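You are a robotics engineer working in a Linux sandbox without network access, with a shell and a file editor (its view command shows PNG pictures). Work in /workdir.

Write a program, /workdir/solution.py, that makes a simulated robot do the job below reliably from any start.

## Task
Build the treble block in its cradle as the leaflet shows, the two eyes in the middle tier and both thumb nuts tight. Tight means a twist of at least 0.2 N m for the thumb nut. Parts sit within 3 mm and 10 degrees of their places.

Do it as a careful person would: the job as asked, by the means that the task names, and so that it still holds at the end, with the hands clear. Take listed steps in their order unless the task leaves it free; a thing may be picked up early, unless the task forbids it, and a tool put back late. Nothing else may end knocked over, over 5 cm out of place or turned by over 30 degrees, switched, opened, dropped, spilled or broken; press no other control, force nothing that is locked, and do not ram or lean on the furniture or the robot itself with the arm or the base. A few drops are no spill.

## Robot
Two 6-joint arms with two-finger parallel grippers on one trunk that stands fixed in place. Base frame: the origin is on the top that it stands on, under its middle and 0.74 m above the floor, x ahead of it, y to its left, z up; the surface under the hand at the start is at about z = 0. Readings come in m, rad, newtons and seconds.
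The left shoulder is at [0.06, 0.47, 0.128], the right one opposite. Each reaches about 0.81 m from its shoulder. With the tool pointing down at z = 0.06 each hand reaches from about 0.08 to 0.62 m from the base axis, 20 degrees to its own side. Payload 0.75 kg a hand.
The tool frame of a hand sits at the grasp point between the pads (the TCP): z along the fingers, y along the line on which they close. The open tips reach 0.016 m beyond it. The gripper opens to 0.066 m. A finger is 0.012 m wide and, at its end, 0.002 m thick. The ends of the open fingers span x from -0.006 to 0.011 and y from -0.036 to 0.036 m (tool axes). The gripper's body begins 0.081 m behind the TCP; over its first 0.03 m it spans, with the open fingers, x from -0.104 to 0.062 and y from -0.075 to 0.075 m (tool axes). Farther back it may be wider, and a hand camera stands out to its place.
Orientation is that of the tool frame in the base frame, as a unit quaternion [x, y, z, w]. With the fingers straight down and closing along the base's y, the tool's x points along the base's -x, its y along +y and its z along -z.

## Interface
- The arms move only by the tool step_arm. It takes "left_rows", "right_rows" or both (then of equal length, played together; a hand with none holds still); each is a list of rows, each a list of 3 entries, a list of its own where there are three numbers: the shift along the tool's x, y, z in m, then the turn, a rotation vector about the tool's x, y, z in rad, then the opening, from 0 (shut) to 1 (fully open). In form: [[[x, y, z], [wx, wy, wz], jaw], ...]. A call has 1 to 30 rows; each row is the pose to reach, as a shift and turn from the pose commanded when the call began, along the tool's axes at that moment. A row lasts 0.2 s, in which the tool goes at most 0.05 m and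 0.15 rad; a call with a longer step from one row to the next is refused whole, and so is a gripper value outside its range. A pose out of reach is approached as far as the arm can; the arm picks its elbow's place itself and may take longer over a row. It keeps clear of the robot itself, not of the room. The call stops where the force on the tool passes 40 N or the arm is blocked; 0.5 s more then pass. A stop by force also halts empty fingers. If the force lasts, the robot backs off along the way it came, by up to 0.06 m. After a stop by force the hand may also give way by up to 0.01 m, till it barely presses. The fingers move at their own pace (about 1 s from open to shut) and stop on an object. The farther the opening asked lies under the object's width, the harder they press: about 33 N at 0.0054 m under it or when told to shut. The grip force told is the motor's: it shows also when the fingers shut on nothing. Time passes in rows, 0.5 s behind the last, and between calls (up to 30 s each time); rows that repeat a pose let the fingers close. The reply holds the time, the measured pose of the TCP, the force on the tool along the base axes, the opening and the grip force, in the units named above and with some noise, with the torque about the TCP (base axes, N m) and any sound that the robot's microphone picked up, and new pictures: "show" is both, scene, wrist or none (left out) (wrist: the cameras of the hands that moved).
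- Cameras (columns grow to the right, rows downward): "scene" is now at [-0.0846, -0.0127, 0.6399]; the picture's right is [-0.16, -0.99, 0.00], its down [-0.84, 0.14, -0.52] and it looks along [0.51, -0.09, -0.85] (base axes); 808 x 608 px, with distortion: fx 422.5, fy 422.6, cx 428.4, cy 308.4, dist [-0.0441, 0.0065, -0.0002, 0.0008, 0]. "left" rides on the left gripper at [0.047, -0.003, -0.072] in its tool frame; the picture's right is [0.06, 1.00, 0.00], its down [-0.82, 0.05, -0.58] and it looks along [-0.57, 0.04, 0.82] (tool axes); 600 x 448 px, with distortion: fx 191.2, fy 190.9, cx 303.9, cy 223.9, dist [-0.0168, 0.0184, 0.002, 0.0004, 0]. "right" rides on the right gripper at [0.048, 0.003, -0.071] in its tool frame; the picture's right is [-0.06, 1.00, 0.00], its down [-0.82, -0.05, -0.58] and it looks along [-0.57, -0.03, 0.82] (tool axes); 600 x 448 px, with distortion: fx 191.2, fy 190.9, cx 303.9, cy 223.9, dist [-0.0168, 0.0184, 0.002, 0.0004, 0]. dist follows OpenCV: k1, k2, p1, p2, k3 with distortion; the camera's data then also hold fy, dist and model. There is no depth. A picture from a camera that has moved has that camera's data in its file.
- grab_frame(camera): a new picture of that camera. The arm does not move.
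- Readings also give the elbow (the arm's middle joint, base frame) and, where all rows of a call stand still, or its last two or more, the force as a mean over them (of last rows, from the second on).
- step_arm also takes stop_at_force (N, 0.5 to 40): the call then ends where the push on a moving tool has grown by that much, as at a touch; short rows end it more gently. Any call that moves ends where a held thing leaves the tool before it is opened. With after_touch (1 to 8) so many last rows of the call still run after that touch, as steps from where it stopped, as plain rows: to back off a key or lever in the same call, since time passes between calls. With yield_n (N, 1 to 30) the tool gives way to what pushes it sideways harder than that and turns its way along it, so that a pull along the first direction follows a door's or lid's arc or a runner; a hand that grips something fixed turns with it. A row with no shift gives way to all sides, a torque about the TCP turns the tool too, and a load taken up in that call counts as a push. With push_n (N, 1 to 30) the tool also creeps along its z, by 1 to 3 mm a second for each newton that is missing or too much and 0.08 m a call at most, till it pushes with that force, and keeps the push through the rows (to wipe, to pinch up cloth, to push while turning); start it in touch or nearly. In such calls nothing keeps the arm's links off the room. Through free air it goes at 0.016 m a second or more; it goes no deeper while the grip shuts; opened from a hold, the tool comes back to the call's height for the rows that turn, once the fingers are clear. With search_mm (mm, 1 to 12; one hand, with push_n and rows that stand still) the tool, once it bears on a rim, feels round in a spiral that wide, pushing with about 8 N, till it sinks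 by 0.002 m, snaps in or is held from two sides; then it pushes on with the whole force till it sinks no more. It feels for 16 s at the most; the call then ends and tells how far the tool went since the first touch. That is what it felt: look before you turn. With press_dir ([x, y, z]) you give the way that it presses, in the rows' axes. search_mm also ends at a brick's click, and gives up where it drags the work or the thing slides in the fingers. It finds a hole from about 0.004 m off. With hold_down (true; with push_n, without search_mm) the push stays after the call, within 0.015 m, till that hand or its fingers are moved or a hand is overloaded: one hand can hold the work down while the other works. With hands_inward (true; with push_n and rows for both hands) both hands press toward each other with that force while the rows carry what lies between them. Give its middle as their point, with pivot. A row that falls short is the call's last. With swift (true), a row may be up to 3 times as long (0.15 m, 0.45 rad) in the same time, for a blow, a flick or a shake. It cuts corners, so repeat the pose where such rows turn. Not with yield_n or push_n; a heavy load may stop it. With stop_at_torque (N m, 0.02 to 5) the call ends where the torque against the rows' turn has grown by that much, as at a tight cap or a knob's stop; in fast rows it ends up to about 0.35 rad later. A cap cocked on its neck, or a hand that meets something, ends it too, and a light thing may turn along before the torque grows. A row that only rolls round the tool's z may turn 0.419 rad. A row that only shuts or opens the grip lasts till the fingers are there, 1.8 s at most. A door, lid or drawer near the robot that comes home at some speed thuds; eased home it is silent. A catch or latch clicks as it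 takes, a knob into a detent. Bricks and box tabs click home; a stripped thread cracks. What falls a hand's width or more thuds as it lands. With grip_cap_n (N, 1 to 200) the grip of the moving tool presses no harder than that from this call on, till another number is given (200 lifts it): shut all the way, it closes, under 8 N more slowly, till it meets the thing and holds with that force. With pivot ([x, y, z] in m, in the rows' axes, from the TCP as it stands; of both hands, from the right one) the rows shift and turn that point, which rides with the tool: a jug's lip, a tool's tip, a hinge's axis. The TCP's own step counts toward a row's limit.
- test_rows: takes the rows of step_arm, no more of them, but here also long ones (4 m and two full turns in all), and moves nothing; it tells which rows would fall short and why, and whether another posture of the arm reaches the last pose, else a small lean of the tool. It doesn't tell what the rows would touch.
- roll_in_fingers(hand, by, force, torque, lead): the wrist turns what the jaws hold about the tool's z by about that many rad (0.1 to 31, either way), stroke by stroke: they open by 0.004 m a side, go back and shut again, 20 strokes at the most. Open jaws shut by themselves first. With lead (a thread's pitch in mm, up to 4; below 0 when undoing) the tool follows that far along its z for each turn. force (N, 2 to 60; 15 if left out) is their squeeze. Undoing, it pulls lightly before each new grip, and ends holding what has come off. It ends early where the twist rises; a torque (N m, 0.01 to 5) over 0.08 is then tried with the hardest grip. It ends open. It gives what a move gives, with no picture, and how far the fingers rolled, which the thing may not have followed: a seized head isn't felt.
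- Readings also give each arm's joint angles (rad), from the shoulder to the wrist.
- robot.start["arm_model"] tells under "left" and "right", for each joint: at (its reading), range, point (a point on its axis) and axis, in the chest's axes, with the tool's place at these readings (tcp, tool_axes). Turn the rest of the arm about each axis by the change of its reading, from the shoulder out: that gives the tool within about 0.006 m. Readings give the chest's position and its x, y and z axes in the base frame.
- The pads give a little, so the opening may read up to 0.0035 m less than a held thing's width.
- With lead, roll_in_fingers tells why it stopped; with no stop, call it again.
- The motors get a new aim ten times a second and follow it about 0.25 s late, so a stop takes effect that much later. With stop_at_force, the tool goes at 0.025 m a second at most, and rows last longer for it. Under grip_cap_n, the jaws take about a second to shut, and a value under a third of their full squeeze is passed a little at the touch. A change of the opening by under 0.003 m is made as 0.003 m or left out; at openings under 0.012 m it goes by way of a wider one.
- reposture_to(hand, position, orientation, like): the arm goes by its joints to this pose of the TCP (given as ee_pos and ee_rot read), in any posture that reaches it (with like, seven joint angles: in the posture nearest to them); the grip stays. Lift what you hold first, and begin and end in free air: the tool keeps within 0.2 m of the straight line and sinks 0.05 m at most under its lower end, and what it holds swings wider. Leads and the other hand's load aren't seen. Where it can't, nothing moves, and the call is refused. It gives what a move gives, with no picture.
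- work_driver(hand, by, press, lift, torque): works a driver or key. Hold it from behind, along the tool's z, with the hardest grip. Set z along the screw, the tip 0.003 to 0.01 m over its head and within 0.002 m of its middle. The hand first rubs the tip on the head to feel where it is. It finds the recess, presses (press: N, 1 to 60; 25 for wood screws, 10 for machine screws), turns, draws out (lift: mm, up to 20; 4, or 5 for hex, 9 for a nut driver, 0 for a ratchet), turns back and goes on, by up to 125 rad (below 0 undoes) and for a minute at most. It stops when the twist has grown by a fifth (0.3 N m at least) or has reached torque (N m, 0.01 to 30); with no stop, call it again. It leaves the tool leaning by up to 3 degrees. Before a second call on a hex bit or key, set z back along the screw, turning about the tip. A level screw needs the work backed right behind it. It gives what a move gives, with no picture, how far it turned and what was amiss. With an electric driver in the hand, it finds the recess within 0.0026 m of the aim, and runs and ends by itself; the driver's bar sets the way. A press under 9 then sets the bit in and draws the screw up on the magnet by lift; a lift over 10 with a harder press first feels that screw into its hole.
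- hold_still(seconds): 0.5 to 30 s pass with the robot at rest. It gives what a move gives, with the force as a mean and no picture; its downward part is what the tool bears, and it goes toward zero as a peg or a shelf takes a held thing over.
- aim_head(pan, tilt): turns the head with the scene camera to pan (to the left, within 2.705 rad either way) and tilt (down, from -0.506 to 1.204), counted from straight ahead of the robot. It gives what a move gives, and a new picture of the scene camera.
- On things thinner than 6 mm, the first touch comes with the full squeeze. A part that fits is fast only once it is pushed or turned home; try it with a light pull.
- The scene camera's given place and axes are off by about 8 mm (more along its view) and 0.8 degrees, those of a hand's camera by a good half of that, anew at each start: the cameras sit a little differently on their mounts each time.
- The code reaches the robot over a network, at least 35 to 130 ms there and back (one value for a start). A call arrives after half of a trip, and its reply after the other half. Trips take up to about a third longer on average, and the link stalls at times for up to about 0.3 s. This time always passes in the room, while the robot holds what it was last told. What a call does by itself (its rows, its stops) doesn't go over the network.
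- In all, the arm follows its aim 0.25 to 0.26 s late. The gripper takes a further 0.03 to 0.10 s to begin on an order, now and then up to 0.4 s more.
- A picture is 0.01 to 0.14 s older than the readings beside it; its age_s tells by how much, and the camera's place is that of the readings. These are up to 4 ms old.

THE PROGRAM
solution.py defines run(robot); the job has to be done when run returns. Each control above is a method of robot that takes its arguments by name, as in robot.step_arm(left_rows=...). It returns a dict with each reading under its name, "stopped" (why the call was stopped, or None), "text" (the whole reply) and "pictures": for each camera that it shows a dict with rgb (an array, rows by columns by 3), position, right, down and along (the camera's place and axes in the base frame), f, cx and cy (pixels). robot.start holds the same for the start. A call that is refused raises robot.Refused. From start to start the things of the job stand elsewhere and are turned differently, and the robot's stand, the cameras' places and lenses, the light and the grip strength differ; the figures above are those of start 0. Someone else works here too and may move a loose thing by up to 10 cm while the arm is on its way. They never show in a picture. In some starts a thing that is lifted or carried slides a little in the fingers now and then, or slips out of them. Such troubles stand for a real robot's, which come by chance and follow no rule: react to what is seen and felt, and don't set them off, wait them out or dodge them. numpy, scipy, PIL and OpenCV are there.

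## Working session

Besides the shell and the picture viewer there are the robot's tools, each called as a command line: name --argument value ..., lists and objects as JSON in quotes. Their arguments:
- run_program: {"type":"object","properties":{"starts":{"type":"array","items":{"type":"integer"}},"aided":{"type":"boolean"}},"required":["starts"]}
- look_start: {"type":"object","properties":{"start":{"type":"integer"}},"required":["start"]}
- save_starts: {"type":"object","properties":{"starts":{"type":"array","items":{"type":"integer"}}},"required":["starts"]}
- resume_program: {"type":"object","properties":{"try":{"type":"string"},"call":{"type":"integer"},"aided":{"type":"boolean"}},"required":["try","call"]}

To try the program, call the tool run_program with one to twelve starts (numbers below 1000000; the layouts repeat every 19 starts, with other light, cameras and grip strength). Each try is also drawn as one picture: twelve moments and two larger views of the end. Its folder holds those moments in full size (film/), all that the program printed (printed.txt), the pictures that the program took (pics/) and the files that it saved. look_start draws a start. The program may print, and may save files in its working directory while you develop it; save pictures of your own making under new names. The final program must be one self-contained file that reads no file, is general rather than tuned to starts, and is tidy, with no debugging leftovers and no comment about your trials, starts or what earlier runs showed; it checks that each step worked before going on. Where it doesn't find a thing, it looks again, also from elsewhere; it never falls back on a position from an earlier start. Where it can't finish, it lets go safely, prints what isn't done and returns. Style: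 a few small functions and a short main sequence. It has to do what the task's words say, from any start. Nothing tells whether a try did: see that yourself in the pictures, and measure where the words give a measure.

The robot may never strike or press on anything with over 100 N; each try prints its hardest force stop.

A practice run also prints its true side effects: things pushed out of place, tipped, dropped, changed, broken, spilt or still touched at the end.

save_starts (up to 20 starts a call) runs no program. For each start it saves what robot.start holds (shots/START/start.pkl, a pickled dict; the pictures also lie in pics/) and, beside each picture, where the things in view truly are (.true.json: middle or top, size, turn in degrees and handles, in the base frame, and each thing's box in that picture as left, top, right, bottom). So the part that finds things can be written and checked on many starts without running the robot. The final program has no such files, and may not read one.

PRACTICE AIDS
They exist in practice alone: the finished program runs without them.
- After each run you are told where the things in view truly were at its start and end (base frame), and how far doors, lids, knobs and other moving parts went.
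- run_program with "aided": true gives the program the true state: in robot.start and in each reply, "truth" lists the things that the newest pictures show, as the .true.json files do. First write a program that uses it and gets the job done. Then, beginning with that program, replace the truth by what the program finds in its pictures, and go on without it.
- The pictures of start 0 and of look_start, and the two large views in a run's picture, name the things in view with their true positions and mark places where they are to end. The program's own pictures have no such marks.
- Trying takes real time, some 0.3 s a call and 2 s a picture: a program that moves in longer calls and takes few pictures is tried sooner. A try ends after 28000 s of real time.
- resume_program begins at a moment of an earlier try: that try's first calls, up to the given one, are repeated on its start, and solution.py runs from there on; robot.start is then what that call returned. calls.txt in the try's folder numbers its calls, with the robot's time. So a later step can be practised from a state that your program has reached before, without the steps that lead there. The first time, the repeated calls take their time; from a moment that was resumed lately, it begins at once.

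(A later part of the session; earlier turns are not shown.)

```bash
cd /workdir && cut -c1-190 runs/028_start40/detail.txt | tail -n +151; echo; cut -c1-170 runs/028_start35/detail.txt | tail -70
```

```text
[221 L83]   pick [-0.3  0.9  1. ] share 0.46
[222 L83]   width 52.4 of 53.6 32.9
[223 L84]   in hand [ 1.   0.2  0.2 -2.5 20.4 11.1]
[226 L86]   line 74 [-0.1 -0.2 -5.4 -2.2 10.3  4.8] 0.76
[227 L86]   lower 60 [ 0.7 -0.1 -1.4 -0.5  6.3 -0.9] [ 20.4 -24.1   2.8]
[228 L87]   line 61 [-0.8 -0.5 -1.7  3.   2.9 -0.1] 0.76
[229 L88]   line 61 [-0.1  0.  -0.7  3.3  3.4 -3.3] 0.78
[230 L88]   lower 47 [ 1.5  0.5  7.4  1.3 -7.4  1.3] [ 8.7 -8.2 15.8]
[231 L88]   settle [ 1.4  0.4  7.4  1.1 -7.4  1.4] [ 7.  -7.4 14.4]
[232 L89] wiggle large eye 47 7.4 [ 0.2 -0.1 -6.6 -9.6  7.6 -4.1] [ 5.5 -7.7  3.3]
[233 L89]   lower 20 [ 0.2  0.   0.  -5.5 -0.6 -3.1] [ 2.7 -5.3  4.1]
[234 L89]   lower 1 [ 0.   0.1  0.9 -3.3 -4.2  0.6] [ 1.2 -0.2  4. ]
[236 L90]   put [-0.7  0.3 -0.1 -6.1 20.  -3.1] share 0.84
[237 L90]   STEP 8 bush
[237 L90] plan bush 1.2 right direct w 19 lean -15 drop 0 take 0.3 put 0.8 [ 0.27 -0.09]
[242 L91]   pick [1.1 1.5 1. ] share 0.84
[243 L92]   pick [-0.2 -0.5  0.2] share 0.69
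[244 L92]   width 18.5 of 19.4 32.8
[245 L93]   in hand [ 0.3  0.5  0.3 -2.9  4.   4.9]
[248 L95]   line 61 [-0.1 -0.1 -3.3  2.7 -0.7 -3.7] 0.69
[249 L95]   lower 47 [ 0.3  0.4  6.9 -6.   6.3 -0.6] [18.7 26.5  5.1]
[250 L95]   settle [ 1.   0.7 -2.3  0.8 -7.4 -0.5] [-18.1 -24.8  -6.4]
[251 L95]   lower 30 [ 0.   0.4  4.9 -3.5 -1.7 -1.5] [17.9 24.4  5.2]
[252 L95]   settle [ 0.1  0.4  4.8 -3.5 -2.  -1.5] [16.  23.4  2.8]
[253 L96] wiggle bush 30 4.8 [ 0.1  0.3  7.3 -1.4  5.3  5.1] [ 0.9  0.4 -3.7]
[254 L97] wiggle bush 30 7.3 [ 0.5  0.2  5.6 -2.2  3.9  0.3] [17.9 23.5  3.9]
[256 L97]   lower 20 [ 0.2  0.3  2.6 -0.2  3.5  3. ] [4.4 3.2 7.3]
[257 L97]   settle [ 0.2  0.2  2.1 -0.2  3.4  2.9] [3.8 2.3 5.9]
[258 L97]   lower 0 [0.1 0.1 0.7 0.2 2.3 2.9] [3.2 2.4 6.7]
[260 L98]   put [ 0.1  0.2 -1.4  0.6  0.4  0. ] share 0.68
[261 L98]   STEP 9 sheave
[261 L98] plan sheave 1.2 right direct w 52 lean -15 drop 0 take 0.2 put 0.8 [ 0.32 -0.34]
[264 L99]   pick [ 1.  -0.4  0.1] share 0.95
[265 L100]   pick [0.8 0.1 0.1] share 0.80
[266 L100]   width 49.6 of 51.7 32.2
[267 L101]   in hand [ -0.4   0.3   0.5   5.9 -11.2  -3.2]
[270 L103]   line 61 [-0.4 -1.1 -1.6 -0.1  0.2  2.2] 0.81
[271 L104]   line 61 [-0.3  0.7 -0.3 -1.3  1.3 -2.3] 0.82
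[272 L104]   lower 47 [ 0.2  0.5  1.3  1.2  1.2 -4.1] [20.3 27.5  3.8]
[273 L104]   lower 30 [ 0.8 -0.2  1.5 -1.7  1.  -5. ] [2.3 4.2 5.9]
[274 L105]   line 20 [ 0.2 -0.2 -0.2 -2.1  0.1 -3.3] 0.83
[275 L105]   lower 6 [-0.3  0.6  1.6  0.8  0.3  1.7] [3.  3.4 6.3]
[276 L105]   lower 0 [ 0.5  0.7 -0.2  2.9 -4.1  1.7] [0.  0.6 5.4]
[278 L106]   put [-0.6  0.3  0.1  4.3 -9.6 -0. ] share 0.91
[279 L106]   STEP 10 partition
[279 L106] plan partition 1.7 right direct w 58 lean -15 drop 0 take 0.6 put 0.9 [ 0.58 -0.28]
[281 L107]   pick [-0.1  0.1  1.2] share 0.94
[282 L108]   pick [ 1.2 -0.7  1.4] share 0.86
[283 L108]   width 57.1 of 58.0 32.6
[284 L109]   in hand [ 0.6  0.  -1.   1.9  6.7 -7.6]
[286 L111]   line 57 [-0.7  0.5 -3.8  1.4  0.3 -0.3] 0.90
[287 L111]   lower 43 [-1.   0.6  3.6 -4.8 -2.3 -1.1] [ 1.8  2.3 -4.4]
[288 L111]   settle [-0.5  0.9 -2.8  1.7  4.9 -1.5] [-17.7 -25.5  -7.2]
[289 L112]   line 44 [-0.1  1.7 -2.  -0.1  3.8  2.4] 0.88
[290 L113]   line 44 [-1.2  0.7 -3.3  2.9  5.1  3.4] 0.89
[291 L114]   line 44 [-0.1 -0.4 -0.  -1.3 -2.2 -2.5] 0.90
[292 L114]   lower 30 [-0.3 -0.2  7.6 -6.4 -6.1 -2.4] [19.1 26.9  5.5]
[293 L114]   settle [-0.3  0.3 -1.6  5.   4.  -2.8] [-15.2 -21.   -5.4]
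[294 L114]   lower 14 [-0.5  0.1  5.7  1.8 -2.5 -5.3] [19.7 28.2  2.8]
[295 L114]   settle [-0.3 -0.   5.9  1.2 -3.2 -5.4] [17.9 26.   3.1]
[296 L115] wiggle partition 14 5.9 [ 0.5 -0.4  9.1 -7.2 -7.4 -0.8] [15.4 18.1  4.8]
[297 L116] wiggle partition 14 9.1 [  0.4  -0.3  12.5 -11.5  -6.7   2.2] [16.2 20.2  6.5]
[299 L117]   line 44 [ 0.1  0.6 -3.6  4.3  4.6 -5.7] 0.86
[300 L118]   line 44 [-1.4 -0.  -0.9  2.6  3.5  0.3] 0.88
[301 L119]   line 44 [ 0.7 -0.1  0.8  1.7  1.9  1.4] 0.87
[302 L119]   lower 30 [ 1.1 -1.1  8.6 -9.8 -7.7 -2.1] [20.3 27.3  5. ]
[303 L119]   settle [  1.   -1.2   8.8 -10.   -7.7  -2.2] [17.9 25.8  3.7]
[304 L120] wiggle partition 30 8.8 [  2.   -0.2  14.  -13.9 -13.1  -2.2] [6.8 8.2 1. ]
[305 L121] wiggle partition 30 14.0 [  2.4  -0.9  17.7 -20.5 -19.1   1. ] [ 9.3 13.7  2.5]
[306 L122]   line 57 [ 2.1 -0.5 -1.4 -3.3 -3.5 -2.4] 0.89
[307 L123]   line 57 [-0.7  0.5  2.5 -1.1 -1.9  3.8] 0.90
[308 L123]   lower 43 [ 1.  -1.1  6.7 -5.9 -4.9  1.5] [19.9 26.3  4.5]
[309 L123]   settle [ 0.8 -1.2  7.  -5.  -5.7  0.9] [17.1 23.7  3.7]
[310 L124] wiggle partition 43 7.0 [  1.9  -1.2   7.6  -9.7 -17.    0.4] [21.7 29.   5.6]
[311 L125] wiggle partition 43 7.6 [  1.9  -1.6  12.1 -14.3 -15.9  -1.2] [ 5.3  6.8 -2.6]
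[312 L126]   line 57 [-1.3 -0.7  0.8  0.3  2.1 -0.8] 0.89
[313 L127]   line 57 [ 1.4  1.1 -0.2  0.8 -0.4  4.7] 0.87
[314 L128]   line 57 [-0.  -0.1 -4.9  4.7  4.  -3.5] 0.88
[315 L128]   lower 43 [ 0.4 -0.9  6.9 -6.4 -3.8 -0.3] [20.9 30.2  7. ]
[316 L128]   settle [ 0.3 -0.9  7.  -6.4 -3.9 -0.4] [18.4 27.6  4.7]
[317 L129] wiggle partition 43 7.0 [  2.2  -0.5  11.6 -12.5 -15.6   1. ] [ 7.5  7.8 -0.8]
[318 L130] wiggle partition 43 11.6 [  1.5  -0.9  11.1 -14.5  -7.1  -0.2] [ 7.2  9.6 -1.5]
[319 L131]   line 57 [ 0.8 -0.8  5.3 -7.4 -3.4  1.5] 0.91
[320 L132]   line 57 [ 0.4 -0.9  3.2 -5.1 -4.7 -0.2] 0.89
[321 L132]   lower 43 [-0.8 -0.3  3.5  2.5  0.4 -3.9] [21.3 28.8  4.4]
[322 L132]   settle [-0.9 -0.2  3.7  2.6  0.4 -3.8] [20.3 27.4  3.3]
[323 L133] wiggle partition 43 3.7 [ 0.   1.1  4.8 -4.1 -4.5  2.9] [ 2.7  2.5 -5.4]
[324 L134] wiggle partition 43 4.8 [  1.8  -0.5  16.2 -18.9 -10.2  -2.7] [5.  4.9 0.6]
[325 L135]   line 57 [-0.   1.   0.6 -0.3  2.3  1.6] 0.88
[326 L136]   line 57 [ 0.4  0.9 -1.1  4.8  4.5 -2.2] 0.89
[327 L136]   lower 43 [ 1.  -0.5  5.  -6.6 -2.1  5. ] [19.5 27.7  4.9]
[328 L136]   settle [ 0.9 -0.6  5.  -6.7 -1.8  4.9] [19.1 26.3  4.2]
[329 L137] wiggle partition 43 5.0 [ 1.4  0.9  4.3 -6.8 -4.6  2.2] [18.9 25.4  4.3]
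[330 L138] wiggle partition 43 4.3 [  2.3   0.5  12.2 -10.5 -13.8   2. ] [ -9.4 -12.5  -8.4]
[330 L138] Trying again, as the partition catches on its way down
[335 L139] add partition [ 0.587 -0.285] 1.89
[335 L139] plan partition 2.1 right direct w 58 lean -25 drop 0 take 0.6 put 0.6 [ 0.59 -0.28]
[337 L140]   pick [ 2.1 -0.5  2.8] share 0.96
[338 L141]   pick [0.3 0.7 0.5] share 0.86
[339 L141]   width 57.1 of 58.0 32.9
[340 L142]   in hand [-0.7 -0.  -0.4 -4.2  1.8 -0.7]
[343 L144]   line 57 [ 0.3 -0.7  1.  -5.1 -4.4 -2.7] 0.86
[344 L144]   lower 43 [-0.7  0.1 -0.3  4.5  2.6 -3.8] [-0.4 -0.6  3.8]
[345 L145]   line 44 [ 0.   0.4 -0.2 -2.7 -1.6  2.2] 0.85
[346 L145]   lower 30 [ 0.  -0.1  1.9 -0.2 -4.1 -0.8] [1.7 2.  5.8]
[347 L145]   lower 16 [ 0.  -0.2  1.7  0.1 -4.3 -2.9] [2.5 3.5 6.5]
[348 L145]   lower 0 [ 0.1 -0.3  1.9 -3.3 -5.9 -2.6] [3.3 4.1 8. ]
[350 L146]   put [ 0.1 -0.3 -0.2 -6.5  3.3 -6.2] share 0.90
[351 L146]   STEP 11 wooden spacer
[351 L146] plan wooden spacer 0.5 left direct w 28 lean -5 drop 0 take 0.2 put 0.4 [0.45 0.48]
[355 L147]   pick [3.3 0.9 1.4] share 0.98
[356 L148]   pick [ 1.5 -0.1  2.3] share 0.90
[357 L149]   pick [0.4 0.1 0.5] share 0.91
[358 L149]   width 26.7 of 28.0 33.4
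[359 L150]   in hand [ 0.2  0.6 -0.3  1.2  1.  -6.2]
[362 L152]   line 47 [ 0.3 -0.5  0.1  3.3  3.5  1.1] 0.83
[363 L152]   lower 33 [-0.1 -0.6  3.4 -0.2  1.9  1.5] [ 19.1 -20.3   4.4]
[364 L152]   settle [-0.2 -0.4  3.5  0.2  1.8  1.4] [ 18.6 -18.7   3.7]
[365 L153] wiggle wooden spacer 33 3.5 [ 1.5 -0.6  3.1 -3.1  4.6 -0.3] [-1.  -0.4 -5.7]
[366 L154]   line 34 [-0.6  1.  -0.7  3.9 -0.7 -3. ] 0.78
[367 L155]   line 34 [-0.9 -0.9  1.2 -2.4  0.9  0.9] 0.84
[368 L156]   line 34 [-0.5 -0.7  0.6 -0.3  6.9  4.2] 0.84
[369 L157]   line 34 [ 0.5  1.9 -3.1  4.4 -2.  -1. ] 0.81
[370 L158]   line 34 [ 0.8 -0.2  0.1  0.  -1.2 -0.9] 0.80
[371 L158]   lower 20 [-0.5 -0.8  6.8 -4.2  4.1  0.3] [ 12.4 -12.3  19. ]
[372 L158]   settle [-0.6 -0.8  6.7 -4.4  4.3  0.4] [ 11.  -10.1  18.1]
[373 L159] wiggle wooden spacer 20 6.7 [ 0.4  0.  -3.1  6.4 -2.4 -2.5] [-3.5  3.1  0.4]
[374 L159]   lower 0 [ 0.5 -0.2  1.7  2.9  1.2  2.6] [ 3.3 -4.1  6.9]
[376 L160]   put [ 0.2 -0.2 -0.8 -1.4  3.1  8.4] share 0.86
[377 L160]   STEP 12 wooden spacer
[377 L160] plan wooden spacer 1.9 left direct w 28 lean -25 drop 0 take 0.4 put 0.6 [0.33 0.16]
[380 L161]   pick [ 0.3 -1.2  1.3] share 0.79
[381 L162]   pick [-0.3  0.9 -1.4] share 0.64
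[382 L162]   width 26.7 of 28.0 33.0
[383 L163]   in hand [ 0.3 -0.4  1.4 -6.7 -1.5  6. ]
[385 L165]   line 47 [ 1.1 -1.  -4.8  1.7  1.1 -6.3] 0.88
[386 L166]   line 47 [ 0.   0.6  0.8 -1.9 -1.3 -2. ] 0.87
[387 L166]   lower 33 [-0.5  0.   2.1  0.1  0.6 -2.2] [ 15.3 -29.3   3.2]
[388 L167]   line 34 [-1.4 -0.5 -2.1 -2.5  2.5 -0.4] 0.87
[389 L168]   line 34 [-0.4  0.4 -1.1  1.9  2.2  0.8] 0.84
[390 L168]   lower 20 [ 0.1  0.1  0.5  3.3 -0.4  2.4] [ 3.5 -6.2  6.2]
[391 L168]   lower 10 [ 0.3  0.3  2.7  5.2 -1.1  1.4] [ 2.  -5.8  7.2]
[392 L168]   settle [-0.1  0.2  1.   2.   0.4  2.2] [-5.8 11.  -0.4]
[393 L168]   lower 0 [ 0.3  0.4  2.8  3.9 -1.2  2.1] [ 2.4 -6.3  5.5]
[394 L168]   settle [ 0.2  0.3  2.4  3.3 -0.4  2.1] [ 2.3 -4.6  5.6]
[396 L169]   put [-0.   0.3 -0.4  4.2  0.1 -0.5] share 0.83
[397 L169]   STEP 13 bush
[397 L169] plan bush 2.3 right direct w 19 lean -25 drop 0 take 0.9 put 0.6 [ 0.34 -0.07]
[403 L170]   pick [-0.7  1.4  1.3] share 0.86
[404 L171]   pick [ 0.2 -0.3  0.2] share 0.52
[405 L171]   width 18.9 of 19.4 33.0
[406 L172]   in hand [-0.2  0.5 -0.1  0.4 -0.   3.6]
[408 L174]   line 34 [-0.   0.2 -1.8 -0.3  1.9 -3.5] 0.77
[409 L174]   lower 20 [-0.1 -0.4  0.6 -2.9  0.2 -1.3] [3.4 5.5 6.5]
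[410 L174]   lower 10 [-0.1 -0.2  0.8 -2.2  0.4 -2.3] [2.2 4.6 5.9]
[411 L174]   lower 0 [ 0.  -0.6  2.5 -0.9  0.6 -3.5] [1.8 3.7 6.1]
[413 L175]   put [ 0.4  0.2 -1.1 -0.5  2.6 -0. ] share 0.83
[414 L175]   STEP 14 sheave
[414 L175] plan sheave 1.6 right direct w 52 lean 15 drop 0 take 0.4 put 0.4 [ 0.51 -0.07]
[417 L176]   pick [ 0.2 -0.5 -1.6] share 0.86
[418 L177]   pick [ 1.  -1.1  2.5] share 0.80
[419 L178]   pick [-0.3 -0.3  2.5] share 0.80
[420 L179]   pick [-0.1 -0.4 -0.4] share 0.78
[421 L179]   width 50.7 of 51.7 33.0
[422 L180]   in hand [ 0.   0.6  0.6  3.5 -2.5  0.4]
[424 L182]   line 34 [-0.1  0.5 -4.2  0.1  2.6  1.3] 0.71
[425 L182]   lower 20 [-0.1  0.3  3.5  2.6 -1.8  0.8] [18.7 29.7  4.4]
[426 L182]   settle [-0.2  0.2  3.6  2.6 -1.8  0.9] [18.3 28.   3.8]
[427 L183] wiggle sheave 20 3.6 [-2.5  1.7  6.1  6.  -3.3  8. ] [ 5.9 11.6 -1. ]
[428 L184] wiggle sheave 20 6.1 [-1.4  0.7  5.6  9.6 -5.2  1.8] [16.8 26.   3.4]
[429 L185]   line 34 [-0.2  0.6  2.7  3.7 -1.6 -3. ] 0.73
[430 L185]   lower 20 [-0.5  0.1  5.2  2.1 -4.8  3.4] [18.  27.   3.7]
[431 L185]   settle [-1.8 -1.7 -3.1 -6.8  2.3  3.1] [3.5 5.7 4.1]
[432 L186]   line 20 [ 0.2 -1.1 -2.6 -3.2  3.7  1. ] 0.75
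[433 L187]   line 20 [-0.4 -0.  -0.4 -0.4 -0.2 -0.1] 0.73
[434 L187]   lower 6 [ 1.5  0.9  5.5  2.1 -8.4 -0.2] [ 8.2 12.9 15.2]
[435 L187]   settle [ 1.5  0.9  5.4  2.  -8.3 -0.2] [ 7.2 12.  14.3]
[436 L188] slid? sheave 0.73 0.26 [ 0. -0.  0. -0. -0. -0.]
[436 L189] Trying again, as the sheave has slipped
[444 L190] add sheave [ 0.523 -0.07 ] 1.44
[444 L190] plan sheave 1.8 right direct w 52 lean -15 drop 0 take 0.8 put 0.8 [ 0.52 -0.07]
[448 L191] Trying again, as the sheave is not where it was
[454 L192] add sheave [ 0.523 -0.07 ] 1.46
[454 L192] plan sheave 2.2 right direct w 52 lean -25 drop 0 take 0.7 put 0.6 [ 0.52 -0.07]
[457 L193] Trying again, as the sheave is not where it was
[462 L194] add sheave [ 0.523 -0.07 ] 1.44
[462 L194] plan sheave 2.5 right direct w 52 lean 25 drop 0 take 0.3 put 0.3 [ 0.52 -0.07]
[465 L195] Trying again, as the sheave is not where it was
[470 L196] add sheave [ 0.523 -0.07 ] 1.44
[470 L196] plan sheave 3.2 right direct w 52 lean -35 drop 0 take 0.7 put 0.6 [ 0.52 -0.07]
[473 L197] Trying again, as the sheave is not where it was
[478 L198] add sheave [ 0.523 -0.07 ] 1.43
[478 L198] plan sheave 3.2 right direct w 52 lean 15 drop 0 take 2.0 put 0.4 [ 0.52 -0.07]
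[481 L199] Trying again, as the sheave is not where it was
[486 L200] add sheave [ 0.523 -0.07 ] 1.43
[486 L200] plan sheave 3.3 right direct w 52 lean -15 drop 0 take 2.3 put 0.8 [ 0.52 -0.07]
[490 L201] Trying again, as the sheave is not where it was
[496 L202] add sheave [ 0.523 -0.07 ] 1.44
[496 L202] plan sheave 3.7 right direct w 52 lean -25 drop 0 take 2.2 put 0.6 [ 0.52 -0.07]
[499 L203] Trying again, as the sheave is not where it was
[504 L204] add sheave [ 0.523 -0.07 ] 1.43
[504 L204] plan sheave 4.0 right direct w 52 lean 25 drop 0 take 1.8 put 0.3 [ 0.52 -0.07]
[507 L205] Trying again, as the sheave is not where it was
[512 L206] add sheave [ 0.523 -0.07 ] 1.45
[512 L206] Stopped, as the sheave cannot be got into its place. Not fitted: sheave, strapped cheek, nut, nut

[181 L60]   pick [2.1 0.1 3.6] share 0.51
[182 L61]   pick [0.4 0.2 1.3] share 0.40
[183 L61]   width 52.4 of 53.6 23.7
[184 L62]   in hand [-0.3  0.2 -1.1  3.7  9.3 38.3]
[187 L64]   line 74 [ 0.1  1.  -3.3  1.9  0.5  4.8] 0.79
[188 L65]   line 74 [-0.5  0.3 -1.5  0.8  3.2  0.5] 0.77
[189 L65]   lower 60 [-0.5 -0.2 -1.6  1.3 10.4 -0.2] [ 22.  -27.4   1.6]
[190 L66]   line 61 [-0.4 -0.9 -3.  -5.   8.4  0.4] 0.75
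[191 L67]   line 61 [-0.1  0.4 -1.6  3.   3.8  0.5] 0.76
[192 L67]   lower 47 [ 0.2 -0.1  0.6 -0.5  0.2  0.2] [ 19.4 -24.5   0.9]
[193 L67]   lower 32 [ 0.2 -0.1  1.4  1.4  3.4 -2.5] [ 4.  -2.8  3.8]
[194 L67]   lower 17 [ 0.6 -0.5  2.3 -0.8 -1.6 -2.6] [ 2.4 -2.2  4.3]
[195 L67]   lower 1 [ 0.8 -0.4  2.1  2.  -1.  -6.3] [ 3.5 -2.3  3.5]
[197 L68]   put [  0.7  -0.1  -1.3 -11.9   0.9  -2.4] share 0.84
[198 L68]   STEP 8 bush
[198 L68] plan bush 0.9 right direct w 19 lean -5 drop 0 take 0.6 put 0.3 [ 0.17 -0.35]
[204 L69]   pick [-1.6 -1.2  0.3] share 0.87
[205 L70]   pick [-1.3  0.1 -0.3] share 0.68
[206 L70]   width 18.6 of 19.4 23.9
[207 L71]   in hand [-0.1  0.4  0.8  2.8 -2.3 -2.7]
[208 L71]   STOP stopped in row 5 (right hand): the held thing left the tool; the commanded pose is now the measured one [] [-0.11, 0.21, -0.01] 0.0
[209 L71] Trying again, as the right arm was held up: stopped in row 5 (right hand): the held thing left the tool; the commanded pose is now the measured one
[212 L72] add bush [ 0.174 -0.367] 1.36
[212 L72] plan bush 1.1 right direct w 19 lean -15 drop 0 take 0.4 put 0.5 [ 0.17 -0.37]
[214 L73]   pick [0.7 0.2 0.3] share 0.40
[215 L74]   pick [ 1.2 -0.   0.3] share 0.46
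[216 L74]   width 15.5 of 19.4 24.3
[217 L75] slid? bush 0.46 0.19 [ 0.1 -0.1 -1.7  0.   7.9 -0.1]
[217 L76] Trying again, as the bush has slipped
[225 L77] add bush [ 0.178 -0.368] 1.33
[225 L77] plan bush 1.6 right direct w 19 lean -25 drop 0 take 0.3 put 0.5 [ 0.18 -0.37]
[228 L78]   pick [ 0.9 -0.5 -0. ] share 0.42
[229 L79]   pick [0.7 0.3 0.1] share 0.46
[230 L79]   width 15.5 of 19.4 23.6
[231 L80] slid? bush 0.46 0.31 [ 0.4 -1.   0.4 -0.4  1.4 -0.2]
[231 L81] Trying again, as the bush has slipped
[236 L82] add bush [ 0.177 -0.369] 1.31
[236 L82] plan bush 2.6 right direct w 19 lean -15 drop 0 take 1.9 put 0.5 [ 0.18 -0.37]
[238 L83]   pick [-0.9 -1.2 -0.1] share 0.44
[239 L84] Trying again, as the bush is not where it was
[244 L85] add bush [ 0.179 -0.37 ] 1.25
[244 L85] plan bush 2.7 right direct w 19 lean -35 drop 0 take 0.3 put 0.6 [ 0.18 -0.37]
[247 L86]   pick [-1.2 -2.2  0.9] share 0.36
[248 L87] Trying again, as the bush is not where it was
[253 L88] add bush [ 0.179 -0.37 ] 1.28
[253 L88] plan bush 3.1 right direct w 19 lean -25 drop 0 take 1.8 put 0.5 [ 0.18 -0.37]
[256 L89]   pick [-0.3 -2.  -0.4] share 0.54
[257 L90] Trying again, as the bush is not where it was
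[262 L91] add bush [ 0.179 -0.37 ] 1.24
[262 L91] plan bush 4.1 right direct w 19 lean -15 drop 0 take 3.4 put 0.5 [ 0.18 -0.37]
[265 L92]   pick [ 0.3 -3.  -0.9] share 0.43
[266 L93] Trying again, as the bush is not where it was
[271 L94] add bush [ 0.179 -0.37 ] 1.23
[271 L94] plan bush 4.2 right direct w 19 lean -35 drop 0 take 1.8 put 0.6 [ 0.18 -0.37]
[274 L95]   pick [-2.4 -3.1 -0.2] share 0.50
[275 L96] Trying again, as the bush is not where it was
[280 L97] add bush [ 0.179 -0.37 ] 1.27
[280 L97] plan bush 4.6 right direct w 19 lean -25 drop 0 take 3.3 put 0.5 [ 0.18 -0.37]
[283 L98]   pick [ 0.2 -0.3  0.3] share 0.54
[284 L99]   pick [-0.5  0.1  0.1] share 0.35
[285 L99]   width 15.5 of 19.4 23.5
[286 L100]   in hand [ 0.6 -0.4  0.3  6.   2.5  2.6]
[289 L102]   line 61 [-0.  -0.7  0.1 -0.9 -1.9  4.9] 0.65
[290 L103]   line 61 [-0.   0.6 -2.   5.7  0.8  0.2] 0.64
[291 L103]   lower 47 [ -0.9  -2.9   9.6 -15.1   6.8   3.6] [ 3.4  6.3 14.6]
[292 L103]   settle [ -1.   -3.3   9.1 -19.7   5.5  -0.1] [ 3.1  7.3 15.2]
[293 L104] slid? bush 0.64 0.15 [-0.3  0.   0.8  0.  -0.  -0.1]
[293 L105] Trying again, as the bush has slipped
[302 L106] add bush [ 0.187 -0.364] 1.31
[302 L106] Stopped, as the bush cannot be got into its place. Not fitted: bush, sheave, partition, wooden spacer, wooden spacer, bush, sheave, strapped cheek, nut, nut
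```

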